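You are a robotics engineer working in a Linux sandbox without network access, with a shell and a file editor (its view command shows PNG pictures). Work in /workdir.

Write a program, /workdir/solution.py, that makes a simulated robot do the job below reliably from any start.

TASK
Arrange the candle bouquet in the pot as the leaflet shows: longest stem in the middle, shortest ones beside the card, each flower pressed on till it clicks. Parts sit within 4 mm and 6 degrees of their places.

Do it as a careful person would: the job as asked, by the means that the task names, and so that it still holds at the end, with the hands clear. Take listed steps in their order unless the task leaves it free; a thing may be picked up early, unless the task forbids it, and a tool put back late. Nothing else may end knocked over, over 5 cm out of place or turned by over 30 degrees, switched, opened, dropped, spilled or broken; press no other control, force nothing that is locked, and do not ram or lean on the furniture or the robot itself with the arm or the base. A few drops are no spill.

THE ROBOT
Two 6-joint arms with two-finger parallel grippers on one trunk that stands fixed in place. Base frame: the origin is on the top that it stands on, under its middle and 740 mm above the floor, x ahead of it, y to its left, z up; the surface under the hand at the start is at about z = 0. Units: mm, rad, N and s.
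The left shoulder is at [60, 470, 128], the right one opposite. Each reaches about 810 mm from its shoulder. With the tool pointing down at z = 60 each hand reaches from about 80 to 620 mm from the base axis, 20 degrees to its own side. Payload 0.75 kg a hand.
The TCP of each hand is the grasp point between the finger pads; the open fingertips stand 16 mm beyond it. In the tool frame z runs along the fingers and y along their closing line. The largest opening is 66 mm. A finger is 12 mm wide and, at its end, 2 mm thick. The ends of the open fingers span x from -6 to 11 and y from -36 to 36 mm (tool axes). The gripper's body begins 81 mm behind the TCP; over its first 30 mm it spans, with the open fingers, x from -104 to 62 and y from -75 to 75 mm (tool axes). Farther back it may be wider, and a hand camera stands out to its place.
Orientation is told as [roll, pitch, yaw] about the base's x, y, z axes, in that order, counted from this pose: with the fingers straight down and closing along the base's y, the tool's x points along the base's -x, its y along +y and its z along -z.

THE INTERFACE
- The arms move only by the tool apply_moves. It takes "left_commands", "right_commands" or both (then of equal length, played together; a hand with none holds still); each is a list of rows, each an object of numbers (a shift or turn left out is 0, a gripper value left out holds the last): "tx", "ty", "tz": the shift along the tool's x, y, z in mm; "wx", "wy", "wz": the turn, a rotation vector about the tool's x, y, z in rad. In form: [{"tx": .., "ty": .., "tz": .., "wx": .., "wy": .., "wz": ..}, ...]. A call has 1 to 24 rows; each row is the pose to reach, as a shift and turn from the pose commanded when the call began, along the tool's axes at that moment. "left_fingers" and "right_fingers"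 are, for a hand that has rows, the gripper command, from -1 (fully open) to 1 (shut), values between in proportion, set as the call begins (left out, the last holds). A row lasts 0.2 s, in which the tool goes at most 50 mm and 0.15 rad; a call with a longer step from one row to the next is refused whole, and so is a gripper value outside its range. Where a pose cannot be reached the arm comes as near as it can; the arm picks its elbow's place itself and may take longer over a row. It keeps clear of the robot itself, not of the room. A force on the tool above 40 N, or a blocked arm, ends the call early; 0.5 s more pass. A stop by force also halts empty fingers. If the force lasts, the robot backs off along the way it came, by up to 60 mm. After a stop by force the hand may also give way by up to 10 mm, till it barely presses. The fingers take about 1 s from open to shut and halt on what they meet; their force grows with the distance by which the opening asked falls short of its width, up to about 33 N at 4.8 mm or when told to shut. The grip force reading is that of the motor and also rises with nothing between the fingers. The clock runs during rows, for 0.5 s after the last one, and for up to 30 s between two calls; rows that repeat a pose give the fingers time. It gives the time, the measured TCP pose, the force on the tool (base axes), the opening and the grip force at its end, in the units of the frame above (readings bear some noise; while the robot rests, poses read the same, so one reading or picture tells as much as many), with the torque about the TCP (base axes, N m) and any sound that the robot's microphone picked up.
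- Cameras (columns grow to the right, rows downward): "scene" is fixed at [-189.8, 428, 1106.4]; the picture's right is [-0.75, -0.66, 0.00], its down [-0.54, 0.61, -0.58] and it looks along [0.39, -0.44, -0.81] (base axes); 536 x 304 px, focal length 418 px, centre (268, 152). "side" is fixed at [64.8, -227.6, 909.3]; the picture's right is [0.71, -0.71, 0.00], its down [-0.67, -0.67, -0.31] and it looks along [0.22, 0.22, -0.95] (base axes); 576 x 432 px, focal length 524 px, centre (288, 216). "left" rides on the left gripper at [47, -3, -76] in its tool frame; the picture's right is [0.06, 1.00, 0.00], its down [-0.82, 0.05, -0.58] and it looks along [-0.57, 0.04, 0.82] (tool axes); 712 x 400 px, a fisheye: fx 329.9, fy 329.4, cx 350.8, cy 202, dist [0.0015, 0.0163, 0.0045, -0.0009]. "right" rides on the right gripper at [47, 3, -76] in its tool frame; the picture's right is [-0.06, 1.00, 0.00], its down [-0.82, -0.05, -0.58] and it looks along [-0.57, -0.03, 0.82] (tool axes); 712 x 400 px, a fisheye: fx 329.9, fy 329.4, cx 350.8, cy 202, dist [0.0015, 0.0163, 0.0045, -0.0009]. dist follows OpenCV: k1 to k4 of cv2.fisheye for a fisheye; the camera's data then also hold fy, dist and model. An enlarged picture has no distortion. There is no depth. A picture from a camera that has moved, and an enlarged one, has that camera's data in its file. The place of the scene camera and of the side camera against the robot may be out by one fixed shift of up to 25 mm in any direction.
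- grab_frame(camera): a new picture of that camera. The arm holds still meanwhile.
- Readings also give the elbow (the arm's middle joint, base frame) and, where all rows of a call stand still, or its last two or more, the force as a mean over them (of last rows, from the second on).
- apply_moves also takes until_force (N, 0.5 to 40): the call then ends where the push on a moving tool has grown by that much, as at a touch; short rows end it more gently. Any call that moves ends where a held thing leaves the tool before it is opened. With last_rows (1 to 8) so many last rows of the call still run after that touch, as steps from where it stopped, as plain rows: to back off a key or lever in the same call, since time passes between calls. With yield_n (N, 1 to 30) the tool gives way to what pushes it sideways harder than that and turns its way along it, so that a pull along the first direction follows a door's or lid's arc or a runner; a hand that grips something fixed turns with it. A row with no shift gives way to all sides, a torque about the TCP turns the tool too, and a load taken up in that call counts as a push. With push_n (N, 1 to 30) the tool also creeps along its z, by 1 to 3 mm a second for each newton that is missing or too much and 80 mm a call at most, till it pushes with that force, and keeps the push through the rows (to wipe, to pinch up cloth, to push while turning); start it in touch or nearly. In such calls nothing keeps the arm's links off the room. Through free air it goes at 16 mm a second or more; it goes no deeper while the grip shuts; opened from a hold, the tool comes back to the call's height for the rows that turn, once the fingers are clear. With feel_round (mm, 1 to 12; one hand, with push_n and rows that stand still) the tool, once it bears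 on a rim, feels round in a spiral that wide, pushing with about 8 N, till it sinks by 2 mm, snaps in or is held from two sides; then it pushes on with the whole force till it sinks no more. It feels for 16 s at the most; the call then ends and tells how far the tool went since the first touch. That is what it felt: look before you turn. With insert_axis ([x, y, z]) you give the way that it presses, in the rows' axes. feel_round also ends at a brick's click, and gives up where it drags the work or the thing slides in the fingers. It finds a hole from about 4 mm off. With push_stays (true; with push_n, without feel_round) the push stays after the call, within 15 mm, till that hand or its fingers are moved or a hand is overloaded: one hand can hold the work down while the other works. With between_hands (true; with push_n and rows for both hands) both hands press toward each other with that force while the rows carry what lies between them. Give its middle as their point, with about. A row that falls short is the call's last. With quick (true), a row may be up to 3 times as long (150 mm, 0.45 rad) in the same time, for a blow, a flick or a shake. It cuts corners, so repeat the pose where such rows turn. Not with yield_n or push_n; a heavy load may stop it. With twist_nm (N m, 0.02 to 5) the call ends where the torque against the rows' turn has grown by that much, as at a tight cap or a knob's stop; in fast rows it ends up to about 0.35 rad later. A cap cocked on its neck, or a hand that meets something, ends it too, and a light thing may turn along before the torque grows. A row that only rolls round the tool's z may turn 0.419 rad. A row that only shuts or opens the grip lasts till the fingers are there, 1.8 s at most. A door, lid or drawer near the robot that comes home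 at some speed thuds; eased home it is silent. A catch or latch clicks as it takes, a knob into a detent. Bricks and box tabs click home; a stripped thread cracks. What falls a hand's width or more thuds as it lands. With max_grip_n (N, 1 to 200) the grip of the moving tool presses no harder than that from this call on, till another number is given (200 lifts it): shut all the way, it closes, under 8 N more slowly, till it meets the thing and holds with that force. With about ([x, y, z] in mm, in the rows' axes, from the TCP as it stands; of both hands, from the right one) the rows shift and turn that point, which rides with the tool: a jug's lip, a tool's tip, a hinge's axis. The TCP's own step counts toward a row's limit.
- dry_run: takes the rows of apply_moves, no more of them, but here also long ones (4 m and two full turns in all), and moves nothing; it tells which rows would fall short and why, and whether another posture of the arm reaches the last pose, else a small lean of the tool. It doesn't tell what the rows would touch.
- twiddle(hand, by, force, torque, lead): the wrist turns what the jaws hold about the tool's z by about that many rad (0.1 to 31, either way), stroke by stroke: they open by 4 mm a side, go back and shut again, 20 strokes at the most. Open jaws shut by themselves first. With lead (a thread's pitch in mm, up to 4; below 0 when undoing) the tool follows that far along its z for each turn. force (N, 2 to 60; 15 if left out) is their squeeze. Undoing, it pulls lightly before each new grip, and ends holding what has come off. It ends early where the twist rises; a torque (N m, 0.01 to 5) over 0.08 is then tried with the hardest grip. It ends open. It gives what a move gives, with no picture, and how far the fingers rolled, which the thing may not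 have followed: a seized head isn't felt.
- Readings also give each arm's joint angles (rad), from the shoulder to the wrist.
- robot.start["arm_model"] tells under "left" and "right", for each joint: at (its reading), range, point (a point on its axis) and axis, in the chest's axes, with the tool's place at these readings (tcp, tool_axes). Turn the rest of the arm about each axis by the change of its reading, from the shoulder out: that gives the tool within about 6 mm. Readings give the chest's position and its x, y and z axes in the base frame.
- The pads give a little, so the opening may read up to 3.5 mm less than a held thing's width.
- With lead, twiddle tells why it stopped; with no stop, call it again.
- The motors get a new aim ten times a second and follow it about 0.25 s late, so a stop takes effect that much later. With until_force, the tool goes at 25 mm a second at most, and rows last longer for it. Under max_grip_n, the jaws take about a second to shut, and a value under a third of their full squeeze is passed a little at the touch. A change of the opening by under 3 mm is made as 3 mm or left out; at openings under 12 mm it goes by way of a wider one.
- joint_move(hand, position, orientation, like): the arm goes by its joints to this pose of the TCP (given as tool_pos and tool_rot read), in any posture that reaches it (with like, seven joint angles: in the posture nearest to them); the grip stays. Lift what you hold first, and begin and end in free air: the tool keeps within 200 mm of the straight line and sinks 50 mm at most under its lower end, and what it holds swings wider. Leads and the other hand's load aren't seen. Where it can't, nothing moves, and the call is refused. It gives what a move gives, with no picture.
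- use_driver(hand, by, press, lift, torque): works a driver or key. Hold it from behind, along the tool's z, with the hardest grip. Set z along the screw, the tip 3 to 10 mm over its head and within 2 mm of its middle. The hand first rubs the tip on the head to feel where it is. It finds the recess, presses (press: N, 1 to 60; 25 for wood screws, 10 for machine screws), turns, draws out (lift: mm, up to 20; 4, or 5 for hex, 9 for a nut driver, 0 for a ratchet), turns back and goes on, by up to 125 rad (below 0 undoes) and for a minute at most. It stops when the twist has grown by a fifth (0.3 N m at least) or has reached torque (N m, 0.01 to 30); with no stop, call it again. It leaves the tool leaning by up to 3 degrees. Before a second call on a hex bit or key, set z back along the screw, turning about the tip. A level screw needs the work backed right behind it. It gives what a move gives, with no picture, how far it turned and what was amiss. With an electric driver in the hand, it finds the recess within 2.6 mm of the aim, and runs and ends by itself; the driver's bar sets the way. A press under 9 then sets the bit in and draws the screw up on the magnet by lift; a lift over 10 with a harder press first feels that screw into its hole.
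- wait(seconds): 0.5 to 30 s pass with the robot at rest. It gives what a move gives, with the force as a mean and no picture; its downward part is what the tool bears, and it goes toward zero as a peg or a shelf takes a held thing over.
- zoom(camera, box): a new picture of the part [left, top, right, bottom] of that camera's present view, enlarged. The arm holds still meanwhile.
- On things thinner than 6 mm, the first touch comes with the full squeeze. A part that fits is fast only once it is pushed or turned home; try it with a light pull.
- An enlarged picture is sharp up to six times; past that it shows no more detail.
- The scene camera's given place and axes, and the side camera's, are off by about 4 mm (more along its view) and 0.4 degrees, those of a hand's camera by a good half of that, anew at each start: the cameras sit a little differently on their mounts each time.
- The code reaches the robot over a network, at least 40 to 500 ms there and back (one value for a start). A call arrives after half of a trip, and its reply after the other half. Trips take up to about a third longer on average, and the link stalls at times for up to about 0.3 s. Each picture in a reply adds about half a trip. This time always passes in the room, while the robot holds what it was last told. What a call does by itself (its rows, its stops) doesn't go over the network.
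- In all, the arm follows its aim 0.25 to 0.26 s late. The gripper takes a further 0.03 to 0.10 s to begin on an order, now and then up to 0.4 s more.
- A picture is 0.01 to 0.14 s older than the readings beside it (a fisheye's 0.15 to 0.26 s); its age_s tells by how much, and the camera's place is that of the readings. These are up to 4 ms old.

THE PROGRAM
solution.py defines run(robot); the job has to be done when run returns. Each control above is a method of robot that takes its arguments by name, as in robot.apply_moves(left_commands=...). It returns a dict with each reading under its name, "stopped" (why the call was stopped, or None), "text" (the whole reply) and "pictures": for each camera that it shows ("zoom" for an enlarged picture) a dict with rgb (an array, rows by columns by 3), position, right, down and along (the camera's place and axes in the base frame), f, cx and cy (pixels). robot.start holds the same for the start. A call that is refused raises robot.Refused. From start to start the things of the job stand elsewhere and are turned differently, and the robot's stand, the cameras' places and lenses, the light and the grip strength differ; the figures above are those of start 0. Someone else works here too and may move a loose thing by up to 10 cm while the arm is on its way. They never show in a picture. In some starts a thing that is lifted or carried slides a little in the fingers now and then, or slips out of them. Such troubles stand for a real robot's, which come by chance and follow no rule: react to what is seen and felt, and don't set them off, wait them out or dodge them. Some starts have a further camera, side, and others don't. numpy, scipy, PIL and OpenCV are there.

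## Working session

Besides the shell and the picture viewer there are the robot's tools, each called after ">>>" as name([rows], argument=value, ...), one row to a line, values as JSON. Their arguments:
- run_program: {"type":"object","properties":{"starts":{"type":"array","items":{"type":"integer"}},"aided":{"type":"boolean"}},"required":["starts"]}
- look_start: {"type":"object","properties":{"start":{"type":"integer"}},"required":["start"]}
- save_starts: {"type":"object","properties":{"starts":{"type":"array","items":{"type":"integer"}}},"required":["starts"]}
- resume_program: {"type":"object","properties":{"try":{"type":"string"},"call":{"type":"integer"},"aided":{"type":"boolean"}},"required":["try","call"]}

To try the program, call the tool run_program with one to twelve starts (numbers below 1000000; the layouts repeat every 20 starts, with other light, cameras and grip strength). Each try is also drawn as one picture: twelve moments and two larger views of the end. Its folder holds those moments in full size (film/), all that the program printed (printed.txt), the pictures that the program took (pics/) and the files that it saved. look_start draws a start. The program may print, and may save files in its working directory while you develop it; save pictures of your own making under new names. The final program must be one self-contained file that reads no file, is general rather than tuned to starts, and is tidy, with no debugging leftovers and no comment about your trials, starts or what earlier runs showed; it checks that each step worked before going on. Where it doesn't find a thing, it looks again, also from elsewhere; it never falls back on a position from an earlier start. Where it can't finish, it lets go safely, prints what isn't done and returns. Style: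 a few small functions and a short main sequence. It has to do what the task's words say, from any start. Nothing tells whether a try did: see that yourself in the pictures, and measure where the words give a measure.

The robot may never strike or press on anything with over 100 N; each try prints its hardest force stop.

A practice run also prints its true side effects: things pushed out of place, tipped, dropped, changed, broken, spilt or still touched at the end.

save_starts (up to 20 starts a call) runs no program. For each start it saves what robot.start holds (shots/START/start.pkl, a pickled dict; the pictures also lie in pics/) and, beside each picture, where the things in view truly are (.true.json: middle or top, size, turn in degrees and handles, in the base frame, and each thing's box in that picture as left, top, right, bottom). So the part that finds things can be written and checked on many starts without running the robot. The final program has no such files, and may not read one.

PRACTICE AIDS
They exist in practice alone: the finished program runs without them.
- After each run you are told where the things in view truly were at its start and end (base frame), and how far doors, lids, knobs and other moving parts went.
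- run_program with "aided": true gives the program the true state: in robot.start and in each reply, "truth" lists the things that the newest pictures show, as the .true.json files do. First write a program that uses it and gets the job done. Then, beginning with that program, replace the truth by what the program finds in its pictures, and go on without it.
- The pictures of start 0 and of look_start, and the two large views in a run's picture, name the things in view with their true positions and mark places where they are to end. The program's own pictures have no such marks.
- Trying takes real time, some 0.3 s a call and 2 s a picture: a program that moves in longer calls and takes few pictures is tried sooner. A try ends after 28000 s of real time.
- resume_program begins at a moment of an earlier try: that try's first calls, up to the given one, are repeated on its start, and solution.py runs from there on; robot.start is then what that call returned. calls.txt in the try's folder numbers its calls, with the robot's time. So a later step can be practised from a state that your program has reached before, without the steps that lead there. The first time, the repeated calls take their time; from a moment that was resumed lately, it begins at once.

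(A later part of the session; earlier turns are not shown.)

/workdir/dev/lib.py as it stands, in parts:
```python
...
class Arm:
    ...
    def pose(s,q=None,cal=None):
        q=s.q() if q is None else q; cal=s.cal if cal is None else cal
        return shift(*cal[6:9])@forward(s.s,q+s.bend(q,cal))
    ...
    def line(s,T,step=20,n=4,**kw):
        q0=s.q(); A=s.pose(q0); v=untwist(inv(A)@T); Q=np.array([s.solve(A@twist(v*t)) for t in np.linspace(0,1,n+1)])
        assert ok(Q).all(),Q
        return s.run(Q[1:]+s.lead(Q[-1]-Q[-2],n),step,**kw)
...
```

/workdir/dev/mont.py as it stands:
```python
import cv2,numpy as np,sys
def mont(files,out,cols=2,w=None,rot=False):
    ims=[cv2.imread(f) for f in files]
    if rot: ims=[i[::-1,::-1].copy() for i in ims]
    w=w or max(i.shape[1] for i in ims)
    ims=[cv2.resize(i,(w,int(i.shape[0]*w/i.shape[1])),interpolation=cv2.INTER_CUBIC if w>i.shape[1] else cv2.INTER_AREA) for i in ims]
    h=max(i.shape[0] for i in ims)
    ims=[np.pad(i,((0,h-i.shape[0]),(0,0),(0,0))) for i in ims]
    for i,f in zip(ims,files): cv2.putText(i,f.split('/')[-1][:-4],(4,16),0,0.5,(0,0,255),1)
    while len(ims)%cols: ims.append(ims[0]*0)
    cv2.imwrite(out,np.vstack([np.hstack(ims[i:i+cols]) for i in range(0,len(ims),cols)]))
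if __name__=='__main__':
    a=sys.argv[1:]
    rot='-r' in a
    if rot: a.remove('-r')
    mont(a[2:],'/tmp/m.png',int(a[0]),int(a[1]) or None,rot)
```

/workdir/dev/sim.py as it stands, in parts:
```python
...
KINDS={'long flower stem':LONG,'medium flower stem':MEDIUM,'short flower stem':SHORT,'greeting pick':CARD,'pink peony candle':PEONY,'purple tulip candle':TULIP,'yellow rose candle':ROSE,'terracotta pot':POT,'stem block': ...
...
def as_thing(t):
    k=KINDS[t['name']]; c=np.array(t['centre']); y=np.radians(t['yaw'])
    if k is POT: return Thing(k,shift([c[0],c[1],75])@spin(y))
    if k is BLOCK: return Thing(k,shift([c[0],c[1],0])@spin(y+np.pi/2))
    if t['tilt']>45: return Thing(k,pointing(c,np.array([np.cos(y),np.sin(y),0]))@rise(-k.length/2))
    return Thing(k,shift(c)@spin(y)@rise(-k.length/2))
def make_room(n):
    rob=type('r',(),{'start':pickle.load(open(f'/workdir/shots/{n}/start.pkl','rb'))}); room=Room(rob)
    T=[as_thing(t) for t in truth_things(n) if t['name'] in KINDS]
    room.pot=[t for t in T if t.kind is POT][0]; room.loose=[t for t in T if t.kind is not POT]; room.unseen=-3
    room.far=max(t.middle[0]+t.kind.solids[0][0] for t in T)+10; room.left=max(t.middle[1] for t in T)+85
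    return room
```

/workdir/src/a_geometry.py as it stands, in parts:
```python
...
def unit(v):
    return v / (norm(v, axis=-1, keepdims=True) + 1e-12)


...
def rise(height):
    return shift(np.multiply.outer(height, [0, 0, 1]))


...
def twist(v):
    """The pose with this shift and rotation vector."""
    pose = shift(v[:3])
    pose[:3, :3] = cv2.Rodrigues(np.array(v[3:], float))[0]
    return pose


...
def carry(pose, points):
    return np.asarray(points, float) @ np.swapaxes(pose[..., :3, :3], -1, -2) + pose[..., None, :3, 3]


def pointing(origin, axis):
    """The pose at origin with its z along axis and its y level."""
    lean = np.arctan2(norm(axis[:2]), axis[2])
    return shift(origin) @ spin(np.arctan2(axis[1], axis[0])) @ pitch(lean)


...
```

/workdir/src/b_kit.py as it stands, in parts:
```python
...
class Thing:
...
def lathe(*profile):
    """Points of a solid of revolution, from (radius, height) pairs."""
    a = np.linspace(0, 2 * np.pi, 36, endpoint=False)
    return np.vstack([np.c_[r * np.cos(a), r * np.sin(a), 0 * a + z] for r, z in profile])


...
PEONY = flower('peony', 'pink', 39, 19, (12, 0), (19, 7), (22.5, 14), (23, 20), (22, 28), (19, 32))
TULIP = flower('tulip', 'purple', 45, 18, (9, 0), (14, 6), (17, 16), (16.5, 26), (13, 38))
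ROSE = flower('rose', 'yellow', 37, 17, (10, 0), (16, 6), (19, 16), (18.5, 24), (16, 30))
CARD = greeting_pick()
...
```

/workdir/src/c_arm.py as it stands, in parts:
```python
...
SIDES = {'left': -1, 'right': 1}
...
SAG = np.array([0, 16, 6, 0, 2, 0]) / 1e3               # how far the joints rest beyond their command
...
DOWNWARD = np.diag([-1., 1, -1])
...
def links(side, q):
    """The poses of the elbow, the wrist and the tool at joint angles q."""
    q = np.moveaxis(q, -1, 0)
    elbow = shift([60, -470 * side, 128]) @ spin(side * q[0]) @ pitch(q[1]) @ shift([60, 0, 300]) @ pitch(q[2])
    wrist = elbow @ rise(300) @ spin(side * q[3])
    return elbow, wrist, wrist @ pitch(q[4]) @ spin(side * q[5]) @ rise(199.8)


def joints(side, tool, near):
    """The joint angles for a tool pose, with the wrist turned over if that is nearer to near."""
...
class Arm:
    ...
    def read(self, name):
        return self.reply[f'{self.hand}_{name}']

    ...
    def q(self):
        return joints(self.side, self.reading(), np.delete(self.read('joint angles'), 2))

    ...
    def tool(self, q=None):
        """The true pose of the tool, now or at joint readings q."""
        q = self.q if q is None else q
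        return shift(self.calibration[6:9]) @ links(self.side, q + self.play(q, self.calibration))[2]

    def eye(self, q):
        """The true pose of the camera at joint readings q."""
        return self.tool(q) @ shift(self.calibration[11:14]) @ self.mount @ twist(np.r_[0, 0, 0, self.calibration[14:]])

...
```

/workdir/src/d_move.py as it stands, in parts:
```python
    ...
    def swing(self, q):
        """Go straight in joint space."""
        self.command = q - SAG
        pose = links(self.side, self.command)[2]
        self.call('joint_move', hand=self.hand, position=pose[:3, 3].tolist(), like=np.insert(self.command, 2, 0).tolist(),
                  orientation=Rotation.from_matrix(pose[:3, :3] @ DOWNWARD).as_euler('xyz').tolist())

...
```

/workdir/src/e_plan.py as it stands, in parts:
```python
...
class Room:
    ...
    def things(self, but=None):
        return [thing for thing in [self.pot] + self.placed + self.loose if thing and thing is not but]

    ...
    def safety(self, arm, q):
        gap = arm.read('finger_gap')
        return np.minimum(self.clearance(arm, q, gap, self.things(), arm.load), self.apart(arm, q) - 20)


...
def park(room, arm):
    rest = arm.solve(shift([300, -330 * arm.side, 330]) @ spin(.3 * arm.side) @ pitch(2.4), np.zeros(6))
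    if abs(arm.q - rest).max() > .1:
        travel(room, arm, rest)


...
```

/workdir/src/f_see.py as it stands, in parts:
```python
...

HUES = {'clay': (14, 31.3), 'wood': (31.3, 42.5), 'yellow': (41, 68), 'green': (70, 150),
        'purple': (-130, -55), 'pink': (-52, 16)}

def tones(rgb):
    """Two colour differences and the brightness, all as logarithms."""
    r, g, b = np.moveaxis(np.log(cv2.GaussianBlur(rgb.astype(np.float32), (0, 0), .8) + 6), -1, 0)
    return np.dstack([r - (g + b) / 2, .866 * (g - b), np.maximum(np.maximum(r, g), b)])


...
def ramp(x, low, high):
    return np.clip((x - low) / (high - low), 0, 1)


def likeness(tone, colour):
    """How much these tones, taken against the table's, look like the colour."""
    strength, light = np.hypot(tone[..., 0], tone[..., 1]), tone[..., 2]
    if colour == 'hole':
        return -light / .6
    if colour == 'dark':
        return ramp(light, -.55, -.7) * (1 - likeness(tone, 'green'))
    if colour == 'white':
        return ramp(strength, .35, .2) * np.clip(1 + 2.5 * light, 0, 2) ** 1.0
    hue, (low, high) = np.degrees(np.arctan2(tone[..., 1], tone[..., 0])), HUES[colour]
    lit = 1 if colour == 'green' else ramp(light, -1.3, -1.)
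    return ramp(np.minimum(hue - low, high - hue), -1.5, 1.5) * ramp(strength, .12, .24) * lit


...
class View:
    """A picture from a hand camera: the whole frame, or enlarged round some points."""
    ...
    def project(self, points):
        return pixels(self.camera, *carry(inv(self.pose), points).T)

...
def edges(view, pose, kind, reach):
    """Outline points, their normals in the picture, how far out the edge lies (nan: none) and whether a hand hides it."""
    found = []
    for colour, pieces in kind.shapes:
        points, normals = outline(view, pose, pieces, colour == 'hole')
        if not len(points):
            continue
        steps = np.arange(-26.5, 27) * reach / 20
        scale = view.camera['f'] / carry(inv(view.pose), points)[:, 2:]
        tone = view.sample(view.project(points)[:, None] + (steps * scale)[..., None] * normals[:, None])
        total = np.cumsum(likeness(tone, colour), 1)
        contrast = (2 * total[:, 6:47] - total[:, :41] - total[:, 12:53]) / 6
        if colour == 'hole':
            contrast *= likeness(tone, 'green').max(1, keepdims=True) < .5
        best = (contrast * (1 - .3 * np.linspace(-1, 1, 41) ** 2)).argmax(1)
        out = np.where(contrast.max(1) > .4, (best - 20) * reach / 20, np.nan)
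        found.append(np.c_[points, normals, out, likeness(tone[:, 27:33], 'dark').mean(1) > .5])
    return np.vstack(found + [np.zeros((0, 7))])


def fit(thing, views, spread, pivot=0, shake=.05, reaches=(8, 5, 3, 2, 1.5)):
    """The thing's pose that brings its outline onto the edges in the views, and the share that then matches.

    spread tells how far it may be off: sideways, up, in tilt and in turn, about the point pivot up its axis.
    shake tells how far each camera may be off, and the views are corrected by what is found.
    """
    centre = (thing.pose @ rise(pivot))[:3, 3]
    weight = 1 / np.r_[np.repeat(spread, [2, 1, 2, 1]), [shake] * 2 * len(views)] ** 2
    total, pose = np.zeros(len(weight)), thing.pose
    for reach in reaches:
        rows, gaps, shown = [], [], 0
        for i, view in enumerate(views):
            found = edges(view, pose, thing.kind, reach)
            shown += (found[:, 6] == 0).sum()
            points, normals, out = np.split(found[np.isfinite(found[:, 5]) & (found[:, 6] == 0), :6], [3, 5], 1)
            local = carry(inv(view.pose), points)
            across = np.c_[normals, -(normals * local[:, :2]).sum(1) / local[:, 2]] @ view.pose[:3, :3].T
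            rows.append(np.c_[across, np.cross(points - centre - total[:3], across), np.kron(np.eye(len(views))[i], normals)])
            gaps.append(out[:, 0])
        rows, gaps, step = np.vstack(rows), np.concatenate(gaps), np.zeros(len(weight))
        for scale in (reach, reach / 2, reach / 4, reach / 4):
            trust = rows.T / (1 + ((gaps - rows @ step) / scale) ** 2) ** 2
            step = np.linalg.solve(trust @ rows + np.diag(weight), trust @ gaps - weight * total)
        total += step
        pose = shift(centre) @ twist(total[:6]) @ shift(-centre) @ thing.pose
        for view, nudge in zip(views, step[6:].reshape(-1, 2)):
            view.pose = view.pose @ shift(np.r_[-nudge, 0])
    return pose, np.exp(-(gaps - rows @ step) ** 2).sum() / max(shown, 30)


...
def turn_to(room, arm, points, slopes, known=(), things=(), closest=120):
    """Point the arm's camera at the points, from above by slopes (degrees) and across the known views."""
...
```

```bash
cd /workdir; d=$(ls -d runs/*|tail -1); cat $d/log.txt; python3 dev/mont.py -r 7 280 $(ls $d/views/*.png | tail -n +3)
```

```text
8 peony (8, 16) ([359.0, -159.0, 20.0], -134.0, 0, [0.0, 39.0])
13 peony (8, 16) ([359.0, -159.0, 20.0], -134.0, 0, [0.0, 39.0])
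17 peony (35, 50) ([359.0, -159.0, 20.0], -134.0, 0, [0.0, 39.0])
21 peony (35, 50) ([359.0, -159.0, 20.0], -134.0, 0, [0.0, 39.0])
25 peony (75, 88) ([359.0, -159.0, 20.0], -134.0, 0, [0.0, 39.0])
29 tulip (8, 16) ([227.0, -81.0, 17.0], 168.0, 90, [0.0, 34.0])
34 tulip (8, 16) ([227.0, -81.0, 17.0], 168.0, 90, [0.0, 34.0])
39 tulip (35, 50) ([227.0, -81.0, 17.0], 168.0, 90, [0.0, 34.0])
43 tulip (35, 50) ([227.0, -81.0, 17.0], 168.0, 90, [0.0, 34.0])
47 tulip (75, 88) ([227.0, -81.0, 17.0], 168.0, 90, [0.0, 34.0])
52 tulip (8, 16) ([261.0, -229.0, 17.0], 69.0, 90, [0.0, 34.0])
56 tulip (8, 16) ([261.0, -229.0, 17.0], 69.0, 90, [0.0, 34.0])
60 tulip (35, 50) ([261.0, -229.0, 17.0], 69.0, 90, [0.0, 34.0])
65 tulip (35, 50) ([261.0, -229.0, 17.0], 69.0, 90, [0.0, 34.0])
69 tulip (75, 88) ([261.0, -229.0, 17.0], 69.0, 90, [0.0, 34.0])
73 rose (8, 16) ([157.0, -96.0, 19.0], -111.0, 0, [0.0, 37.0])
78 rose (8, 16) ([157.0, -96.0, 19.0], -111.0, 0, [0.0, 37.0])
83 rose (35, 50) ([157.0, -96.0, 19.0], -111.0, 0, [0.0, 37.0])
87 rose (35, 50) ([157.0, -96.0, 19.0], -111.0, 0, [0.0, 37.0])
91 rose (75, 88) ([157.0, -96.0, 19.0], -111.0, 0, [0.0, 37.0])
95 rose (8, 16) ([71.0, -99.0, 19.0], -24.0, 0, [0.0, 37.0])
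100 rose (8, 16) ([71.0, -99.0, 19.0], -24.0, 0, [0.0, 37.0])
105 rose (35, 50) ([71.0, -99.0, 19.0], -24.0, 0, [0.0, 37.0])
109 rose (35, 50) ([71.0, -99.0, 19.0], -24.0, 0, [0.0, 37.0])
113 rose (75, 88) ([71.0, -99.0, 19.0], -24.0, 0, [0.0, 37.0])
118 card
```

View /tmp/m.png

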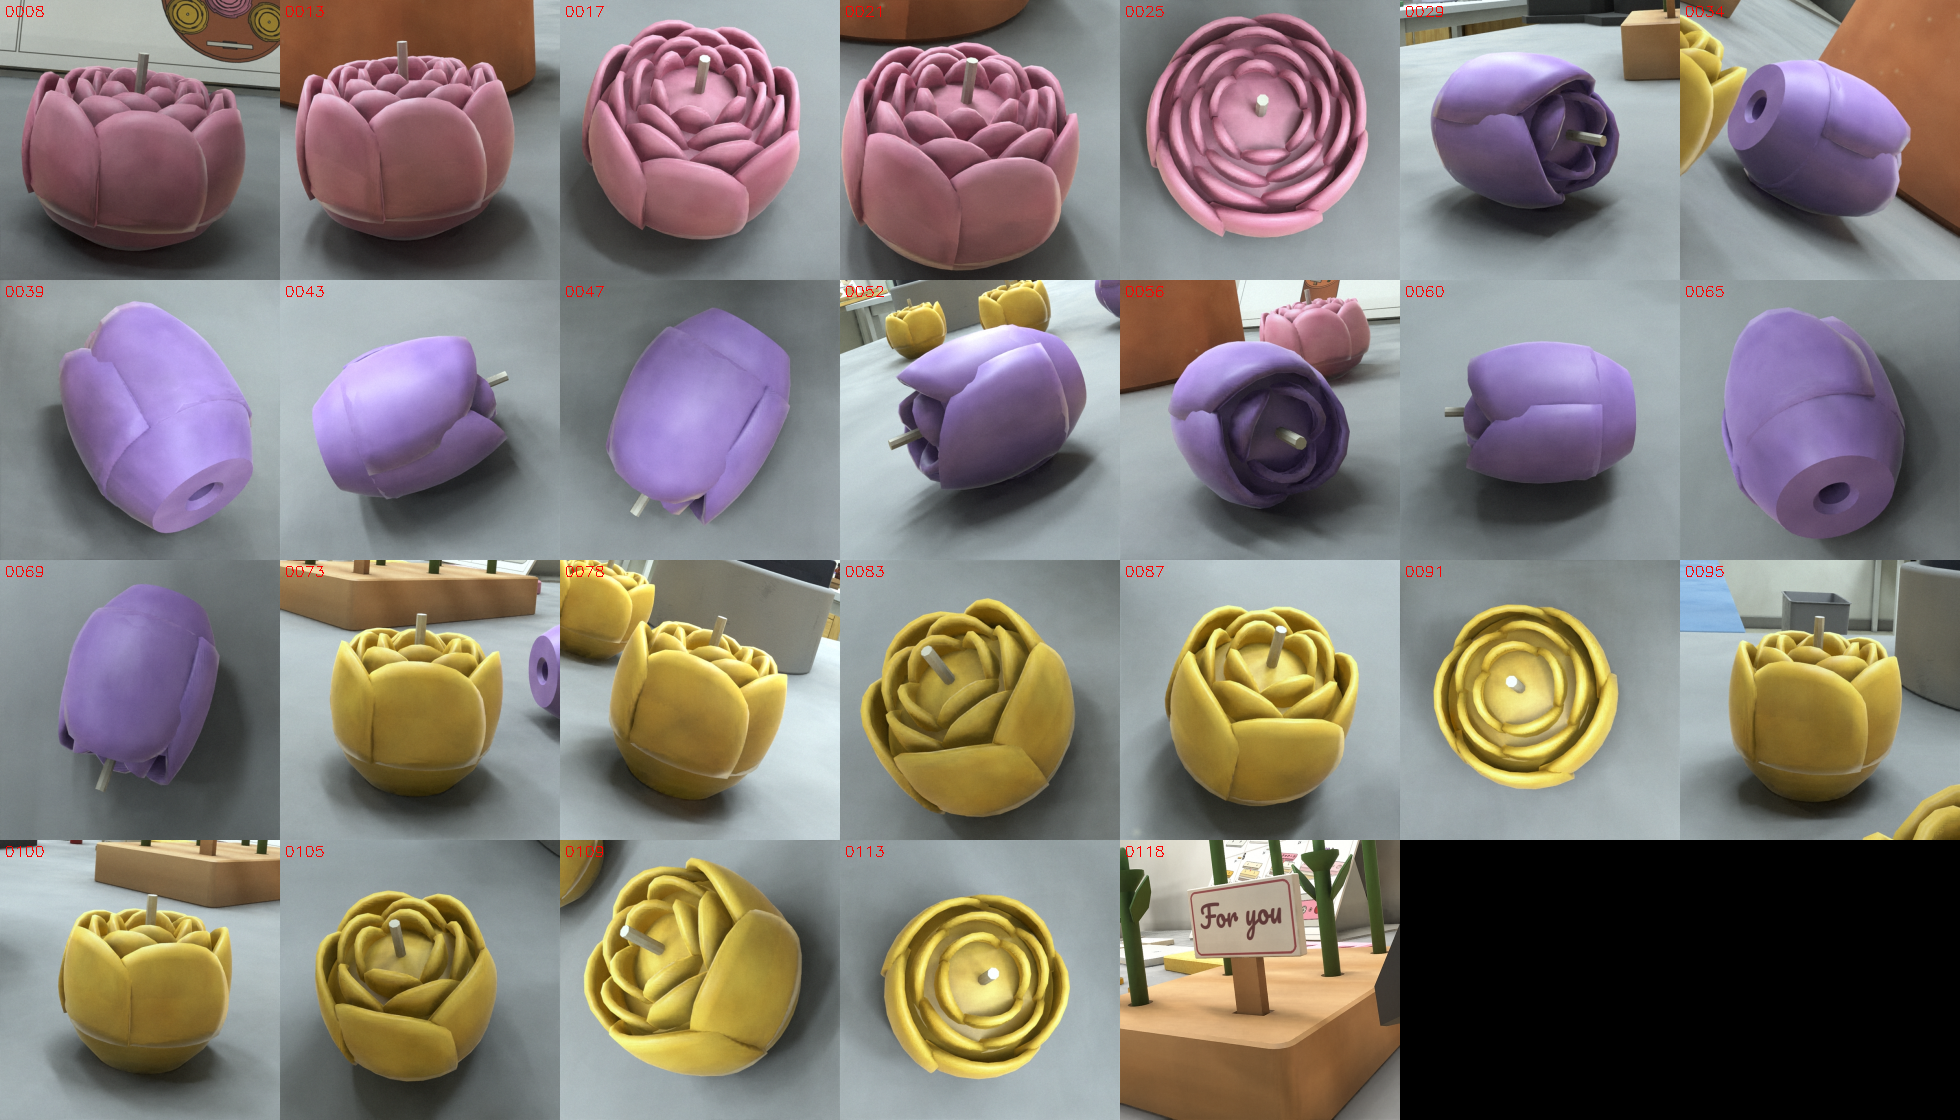

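```bash
cd /workdir; cat >> dev/sim.py <<'EOF'
def load_view(run,n):
    d=pickle.load(open(f'/workdir/runs/{run}/views/{n:04d}.pkl','rb')); v=View.__new__(View); v.__dict__.update(d); v.n=n
    v.rgb=cv2.imread(f'/workdir/runs/{run}/views/{n:04d}.png')[...,::-1]; v.tone=(tones(v.rgb)-d['white']).astype(np.float32); return v
def overlay(v,kind,pose,reach=2,im=None):
    im=v.rgb[...,::-1].copy() if im is None else im; f=edges(v,pose,kind,reach); uv=v.project(f[:,:3]); sc=v.camera['f']/carry(inv(v.pose),f[:,:3])[:,2]
    for p,r,s in zip(uv,f,sc):
        cv2.circle(im,tuple(np.round(p).astype(int)),2,(255,0,0) if r[6] else (0,0,255) if np.isnan(r[5]) else (0,255,0),-1)
        if np.isfinite(r[5]): cv2.line(im,tuple(np.round(p).astype(int)),tuple(np.round(p+r[3:5]*r[5]*s).astype(int)),(0,255,255),1)
    return im
def sheet(ims,cols,w,out='/tmp/m.png'):
    ims=[cv2.resize(i[::-1,::-1],(w,w*i.shape[0]//i.shape[1]),interpolation=cv2.INTER_AREA) for i in ims]; h=max(i.shape[0] for i in ims); ims=[np.pad(i,((0,h-i.shape[0]),(0,0),(0,0))) for i in ims]
    while len(ims)%cols: ims.append(ims[0]*0)
    cv2.imwrite(out,np.vstack([np.hstack(ims[i:i+cols]) for i in range(0,len(ims),cols)]))
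def true_thing(v,kind,near):
    L=[t for t in v.truth if KINDS.get(t['name']) is kind]
    return as_thing(min(L,key=lambda t:norm(np.array(t['centre'])-near))) if L else None
EOF
cat > /tmp/t.py <<'EOF'
exec(open('/workdir/dev/sim.py').read())
from scipy.optimize import least_squares
np.set_printoptions(precision=2)
R='012_start3'
sets=[(PEONY,[359,-159,20],[8,13,17,21,25]),(TULIP,[227,-81,17],[29,34,39,43,47]),(TULIP,[261,-229,17],[52,56,60,65,69]),(ROSE,[157,-96,19],[73,78,83,87,91]),(ROSE,[71,-99,19],[95,100,105,109,113])]
init={PEONY:[(11,0),(20,8),(22,14),(22.8,20),(22.3,26),(21,30)],TULIP:[(10.5,0),(15,10),(16.4,17),(16.4,24),(15,31),(12,38)],ROSE:[(10,0),(16.5,8),(18.3,15),(18.6,21),(18,27),(17,31)]}
ims=[]
for K in(PEONY,TULIP,ROSE):
    prof=np.array(init[K],float); items=[]
    for k,c,ns in sets:
        if k is not K: continue
        V=[load_view(R,n) for n in ns]; t=true_thing(V[0],k,c)
        items.append([t,V])
    for it in range(8):
        K.shapes=[(K.colour,[lathe(*prof)])]; A=[];b=[]
        for item in items:
            t,V=item
            if it==0 and K is TULIP:
                res=[]
                for a in range(0,360,30):
                    h=Thing(K,pointing(t.middle,np.array([np.cos(np.radians(a)),np.sin(np.radians(a)),0]))@rise(-22.5)); P=[v.pose for v in V]
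                    p,s=fit(h,V,(5,5,.3,.3),20,.7); res.append((s,a,p))
                    for v,pp in zip(V,P): v.pose=pp
                s,a,p=max(res,key=lambda r:r[0]); t.pose=p; print([(r[1],round(r[0],2)) for r in res],np.degrees(np.arctan2(p[1,2],p[0,2])),p[:3,2])
            p,s=fit(t,V,(5,5,.3,.3) if K is TULIP else (5,5,.001,.001),20,.7,reaches=(5,3,3)); t.pose=p
            for v in V:
                f=edges(v,p,K,3); f=f[np.isfinite(f[:,5])]; loc=carry(inv(p),f[:,:3]); lc=carry(inv(v.pose),f[:,:3]); n=f[:,3:5]
                ac=np.c_[n,-(n*lc[:,:2]).sum(1)/lc[:,2]]@v.pose[:3,:3].T@p[:3,:3]; rad=(unit(loc[:,:2])*ac[:,:2]).sum(1)
                W=np.stack([np.interp(loc[:,2],prof[:,1],e) for e in np.eye(len(prof))],1)
                A.append(np.c_[W*rad[:,None],W[:,-1]*ac[:,2],W[:,1]*ac[:,2]]); b.append(f[:,5])
        A=np.vstack(A); b=np.concatenate(b); x=least_squares(lambda x:np.r_[A@x-b,x*2],np.zeros(A.shape[1]),loss='soft_l1',f_scale=.5).x
        prof[:,0]+=x[:len(prof)]; prof[-1,1]+=x[-2]; prof[1,1]+=x[-1]
    print(K.name,prof.round(1).tolist(),np.median(abs(b)),[(t.middle,t.pose[:3,2]) for t,V in items],s)
    for t,V in items: ims+=[overlay(v,K,t.pose,3) for v in V]
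sheet(ims,5,380)
EOF
python3 /tmp/t.py
```

```text
peony [[12.8, 0.0], [21.9, 8.3], [23.2, 14.0], [23.3, 20.0], [22.0, 26.0], [20.2, 29.7]] 0.3 [(array([ 356.61, -159.96,   23.49]), array([0., 0., 1.]))] 0.8463284899729269
[(0, np.float64(0.71)), (30, np.float64(0.54)), (60, np.float64(0.3)), (90, np.float64(0.35)), (120, np.float64(0.43)), (150, np.float64(0.66)), (180, np.float64(0.64)), (210, np.float64(0.62)), (240, np.float64(0.3)), (270, np.float64(0.36)), (300, np.float64(0.53)), (330, np.float64(0.69))] -10.768387719114207 [ 0.98 -0.19  0.  ]
[(0, np.float64(0.43)), (30, np.float64(0.73)), (60, np.float64(0.72)), (90, np.float64(0.73)), (120, np.float64(0.46)), (150, np.float64(0.31)), (180, np.float64(0.41)), (210, np.float64(0.72)), (240, np.float64(0.74)), (270, np.float64(0.74)), (300, np.float64(0.58)), (330, np.float64(0.25))] -112.43574543511653 [-0.38 -0.92  0.03]
tulip [[10.5, 0.0], [15.9, 10.1], [16.6, 17.0], [16.5, 24.0], [15.4, 31.0], [12.2, 38.1]] 0.3 [(array([226.77, -80.12,  19.15]), array([ 0.98, -0.2 , -0.01])), (array([ 259.56, -228.69,   18.47]), array([-0.36, -0.93,  0.01]))] 0.8149071766944492
rose [[10.2, 0.0], [16.8, 8.9], [18.9, 15.0], [19.1, 21.0], [18.1, 27.0], [17.5, 29.4]] 0.3 [(array([157.49, -95.28,  20.44]), array([0., 0., 1.])), (array([ 71.73, -98.9 ,  20.02]), array([-0., -0.,  1.]))] 0.8213619782328897
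```

View /tmp/m.png

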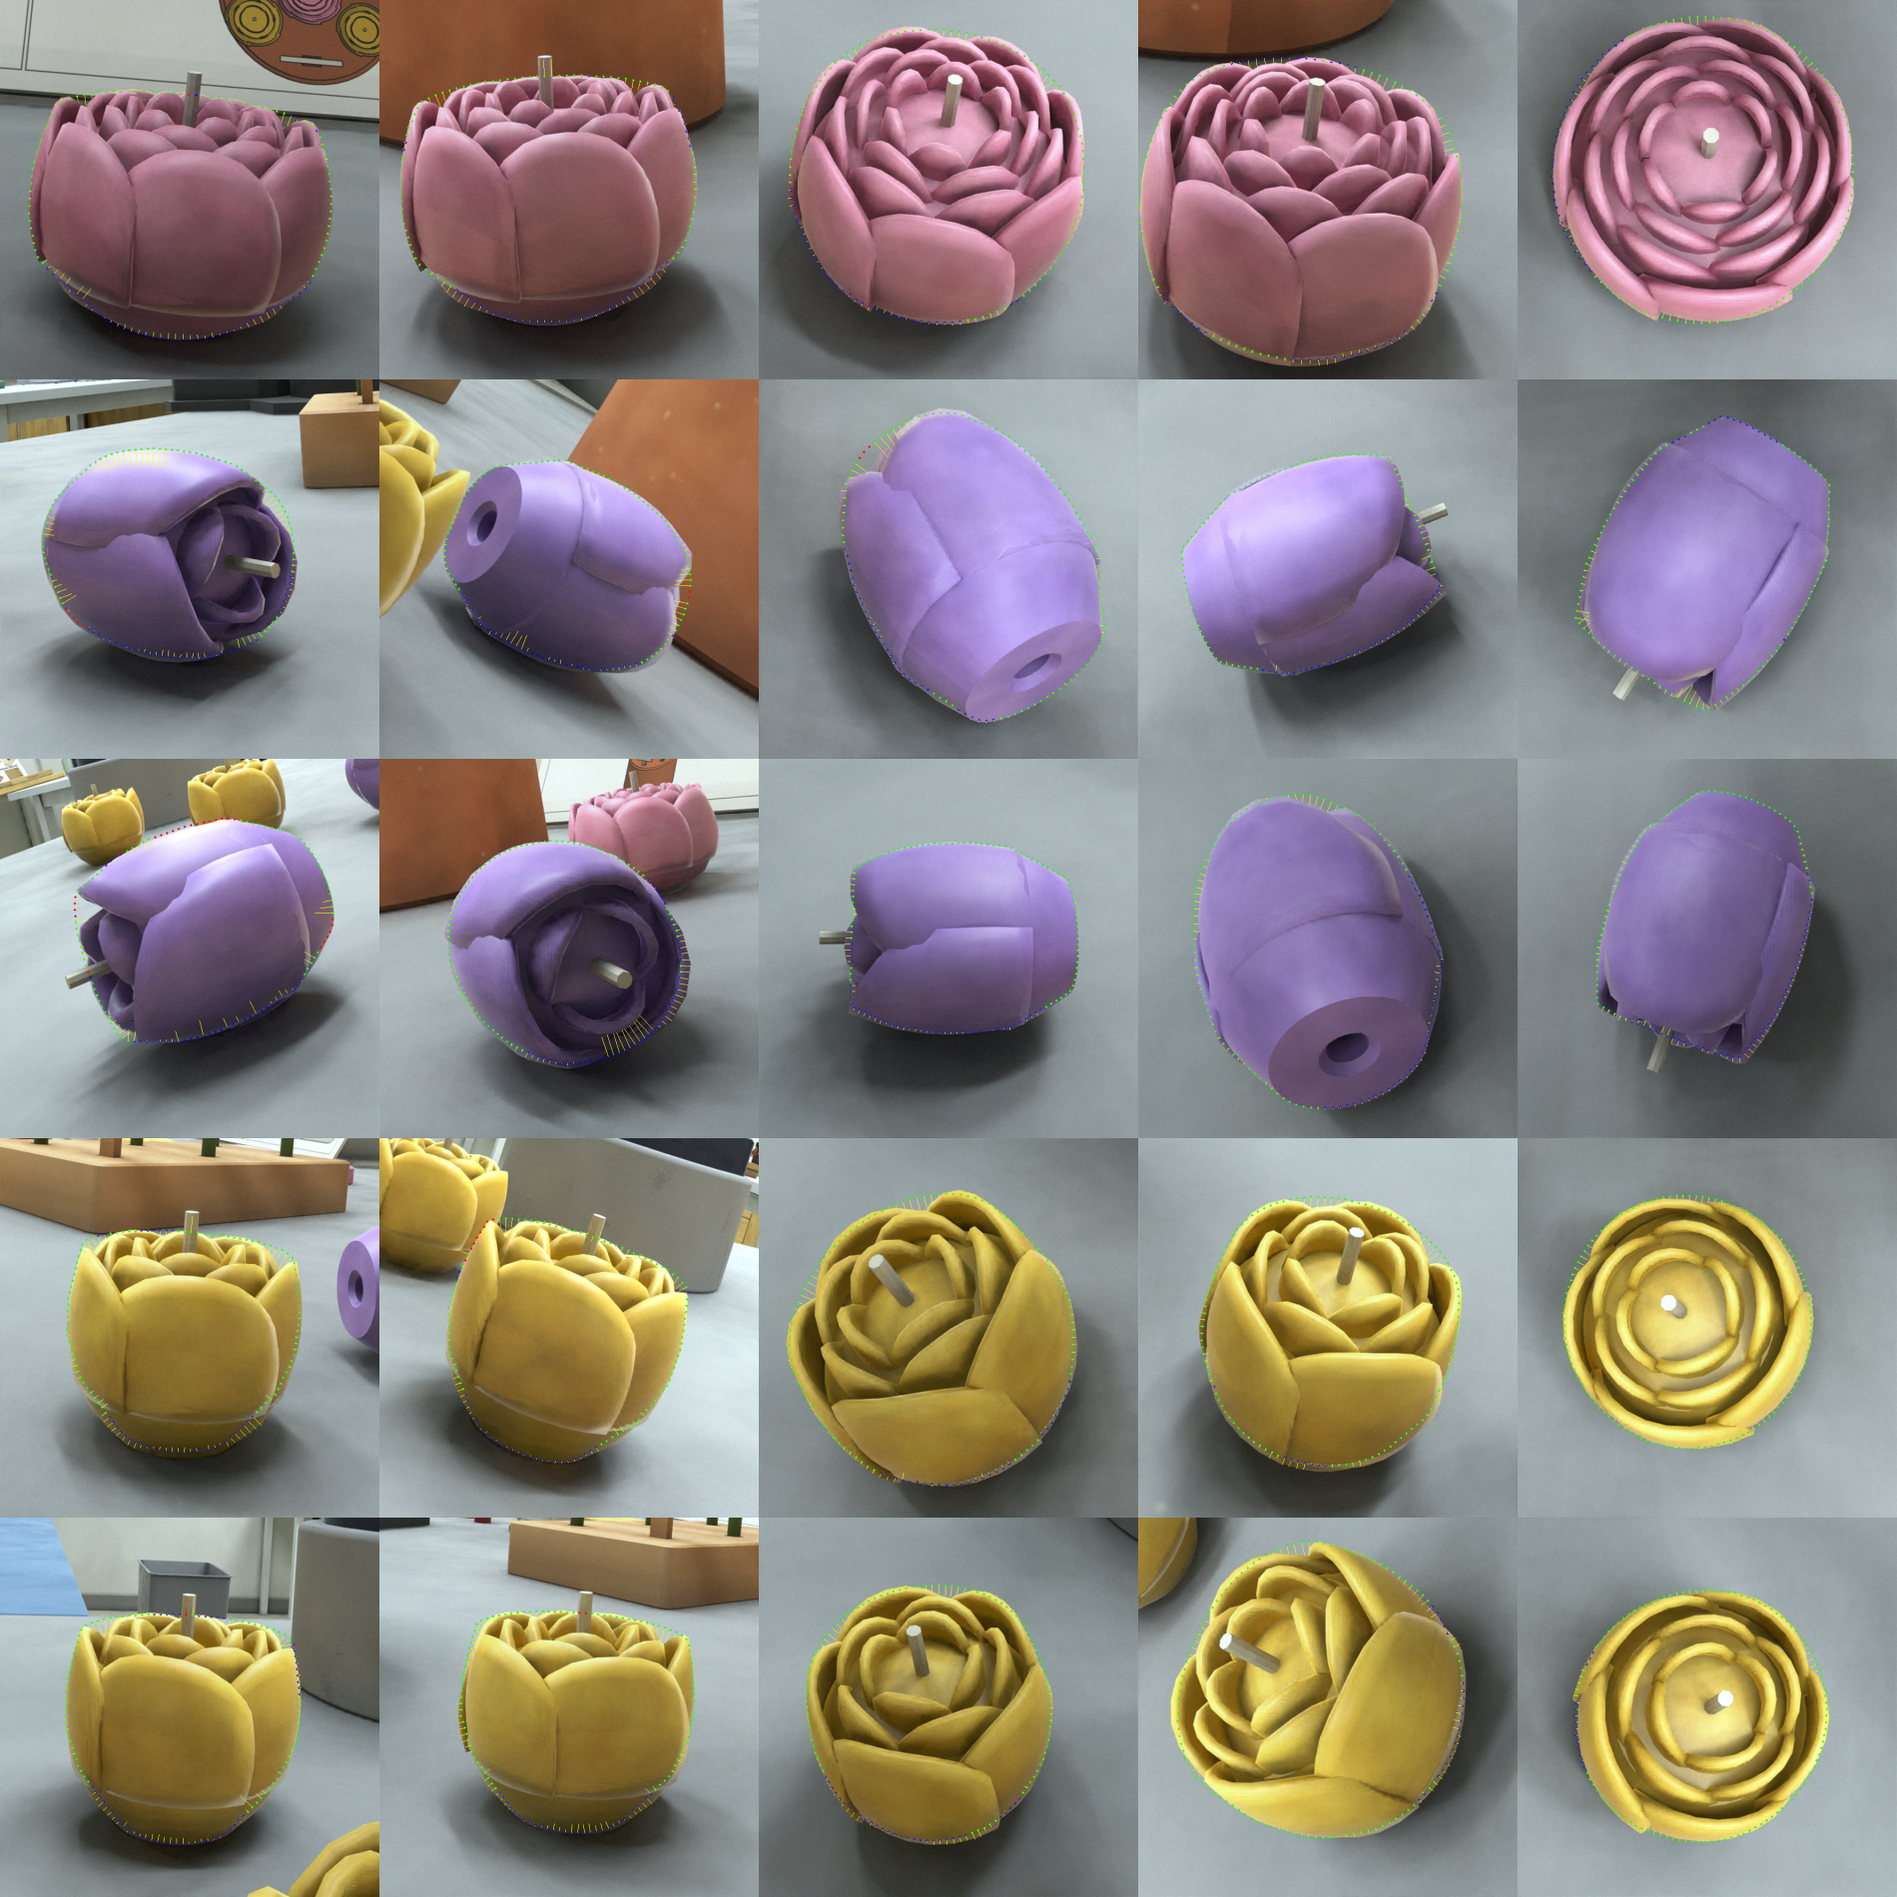

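```bash
cd /workdir; python3 - <<'EOF'
s=open('src/f_see.py').read()
s=s.replace("""HUES = {'clay': (14, 31.3), 'wood': (31.3, 42.5), 'yellow': (41, 68), 'green': (70, 150),
        'purple': (-130, -55), 'pink': (-52, 16)}""","""# From which hue to which (degrees), and how strong.
COLOURS = {'clay': (14, 31.3, .6), 'wood': (31.3, 42.5, .45), 'yellow': (41, 68, .8), 'green': (70, 150, .4),
           'purple': (-130, -55, .3), 'pink': (-52, 16, .36)}""")
s=s.replace("""    hue, (low, high) = np.degrees(np.arctan2(tone[..., 1], tone[..., 0])), HUES[colour]
    lit = 1 if colour == 'green' else ramp(light, -1.3, -1.)
    return ramp(np.minimum(hue - low, high - hue), -1.5, 1.5) * ramp(strength, .12, .24) * lit""","""    hue, (low, high, usual) = np.degrees(np.arctan2(tone[..., 1], tone[..., 0])), COLOURS[colour]
    return ramp(np.minimum(hue - low, high - hue), -1.5, 1.5) * ramp(strength / usual, .2, .9)""")
s=s.replace("likeness(tone[:, 27:33], 'dark').mean(1) > .5])","likeness(tone[:, 21:27], 'dark').mean(1) > .5])")
s=s.replace("""            shown += (found[:, 6] == 0).sum()
            points, normals, out = np.split(found[np.isfinite(found[:, 5]) & (found[:, 6] == 0), :6], [3, 5], 1)""","""            shown += (np.isfinite(found[:, 5]) | (found[:, 6] == 0)).sum()
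            points, normals, out = np.split(found[np.isfinite(found[:, 5]), :6], [3, 5], 1)""")
open('src/f_see.py','w').write(s)
s=open('dev/sim.py').read()
s=s.replace("(255,0,0) if r[6] else (0,0,255) if np.isnan(r[5]) else (0,255,0)","(0,255,0) if np.isfinite(r[5]) else (255,0,0) if r[6] else (0,0,255)")
s=s.replace("rob=type('r',(),{'start':pickle.load(open(f'/workdir/shots/{n}/start.pkl','rb'))});","rob=Fake(n);")
s+='''
class Fake:
    class Refused(Exception): pass
    def __init__(s,n): s.start=pickle.load(open(f'/workdir/shots/{n}/start.pkl','rb')); s.r=dict(s.start); s.r['stopped']=None; s.moves=0; s.cmd={}
    def put(s,h,q):
        s.cmd[h]=q; q=q+SAG; T=links(SIDES[h],q)[2]; s.r=dict(s.r); s.r[h+'_tool_pos']=T[:3,3]; s.r[h+'_tool_rot']=Rotation.from_matrix(T[:3,:3]@DOWNWARD).as_euler('xyz'); s.r[h+'_joint angles']=np.insert(q,2,0); s.moves+=1; return s.r
    def joint_move(s,hand,position,orientation,like): return s.put(hand,np.delete(like,2))
    def wait(s,seconds): return s.r
    def apply_moves(s,**kw):
        for h in SIDES:
            if h+'_commands' in kw:
                r=kw[h+'_commands'][-1]; q=s.cmd[h]; s.r=dict(s.r); s.r[h+'_finger_gap']=33*(1-kw[h+'_fingers'])
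                return s.put(h,joints(SIDES[h],links(SIDES[h],q)[2]@twist([r[k] for k in('tx','ty','tz','wx','wy','wz')]),q))
'''
open('dev/sim.py','w').write(s)
EOF
sed -i 's/if it==0 and K is TULIP/if it==0 and K is TULIP/; s/sheet(ims,5,380)/sheet(ims[:2]+ims[5:7]+ims[10:12]+ims[15:17],4,450)/; s/print(\[(r\[1\].*$/pass/' /tmp/t.py; cp /tmp/t.py dev/prof.py; python3 /tmp/t.py
cat > /tmp/t2.py <<'EOF'
exec(open('/workdir/dev/sim.py').read())
room=make_room(3); L,R=room.arms
for a in room.arms: park(room,a); print(a.q,room.safety(a,a.q[None]))
d=pickle.load(open('runs/012_start3/views/0118.pkl','rb')); L.swing(d['q']); print(L.q,L.tool()[:3,3],room.safety(L,L.q[None]))
card=[t for t in room.loose if t.kind is CARD][0]
P=carry(card.pose,[[0,0,0],[0,0,64],[20,0,20]])
_route=route
def route(room,arm,goal):
    t=time.time()
    try: r=_route(room,arm,goal); print('ok',len(r),time.time()-t); return r
    except Trouble: print('fail',goal,arm.tool(goal)[:3,3],room.safety(arm,goal[None]),time.time()-t); raise
turn_to(room,L,P,(8,16),[d['pose']],room.things(card))
EOF
python3 /tmp/t2.py
```

```text
peony [[13.1, 0.0], [22.0, 9.2], [23.1, 14.0], [23.3, 20.0], [22.1, 26.0], [20.4, 30.0]] 0.3 [(array([ 356.59, -160.16,   22.85]), array([ 0., -0.,  1.]))] 0.8164651891000152
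tulip [[11.7, 0.0], [15.9, 9.5], [16.8, 17.0], [16.6, 24.0], [15.4, 31.0], [10.6, 38.5]] 0.3 [(array([227.27, -80.59,  18.58]), array([ 0.98, -0.22,  0.  ])), (array([ 260.96, -222.89,   18.8 ]), array([ 0.34,  0.94, -0.01]))] 0.789868820083384
rose [[10.4, 0.0], [17.2, 10.1], [18.7, 15.0], [19.1, 21.0], [18.0, 27.0], [17.5, 29.2]] 0.3 [(array([157.15, -95.26,  20.07]), array([0., 0., 1.])), (array([ 71.92, -98.87,  19.62]), array([-0., -0.,  1.]))] 0.818642691681303
[ 0.7 -0.7  2.  -0.3  1.2  0.5] [-5.9]
[ 0.7 -0.7  2.  -0.3  1.2  0.5] [-5.9]
[ 1.5  0.9  1.  -0.5  2.   2.4] [167.6  52.7  52.6] [17.7]
fail [ 2.   0.4  2.2 -1.2  1.4  1.5] [107.6 133.8  60.5] [18.5] 0.022412538528442383
fail [ 1.9  0.3  2.2 -1.1  1.3  1.5] [116.4 138.5  66.4] [18.1] 0.03972578048706055
fail [ 1.9  0.1  2.5 -1.4  1.   2.3] [121.5 145.7  60. ] [19.] 0.05110502243041992
fail [ 1.9  0.3  2.2 -1.1  1.3  1.6] [112.3 130.3  71.6] [22.3] 0.04566526412963867Traceback (most recent call last):
  File "/tmp/t2.py", line 12, in <module>
    turn_to(room,L,P,(8,16),[d['pose']],room.things(card))
    ~~~~~~~^^^^^^^^^^^^^^^^^^^^^^^^^^^^^^^^^^^^^^^^^^^^^^^
  File "<string>", line 672, in turn_to
Trouble: the left camera finds no place to look from
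```

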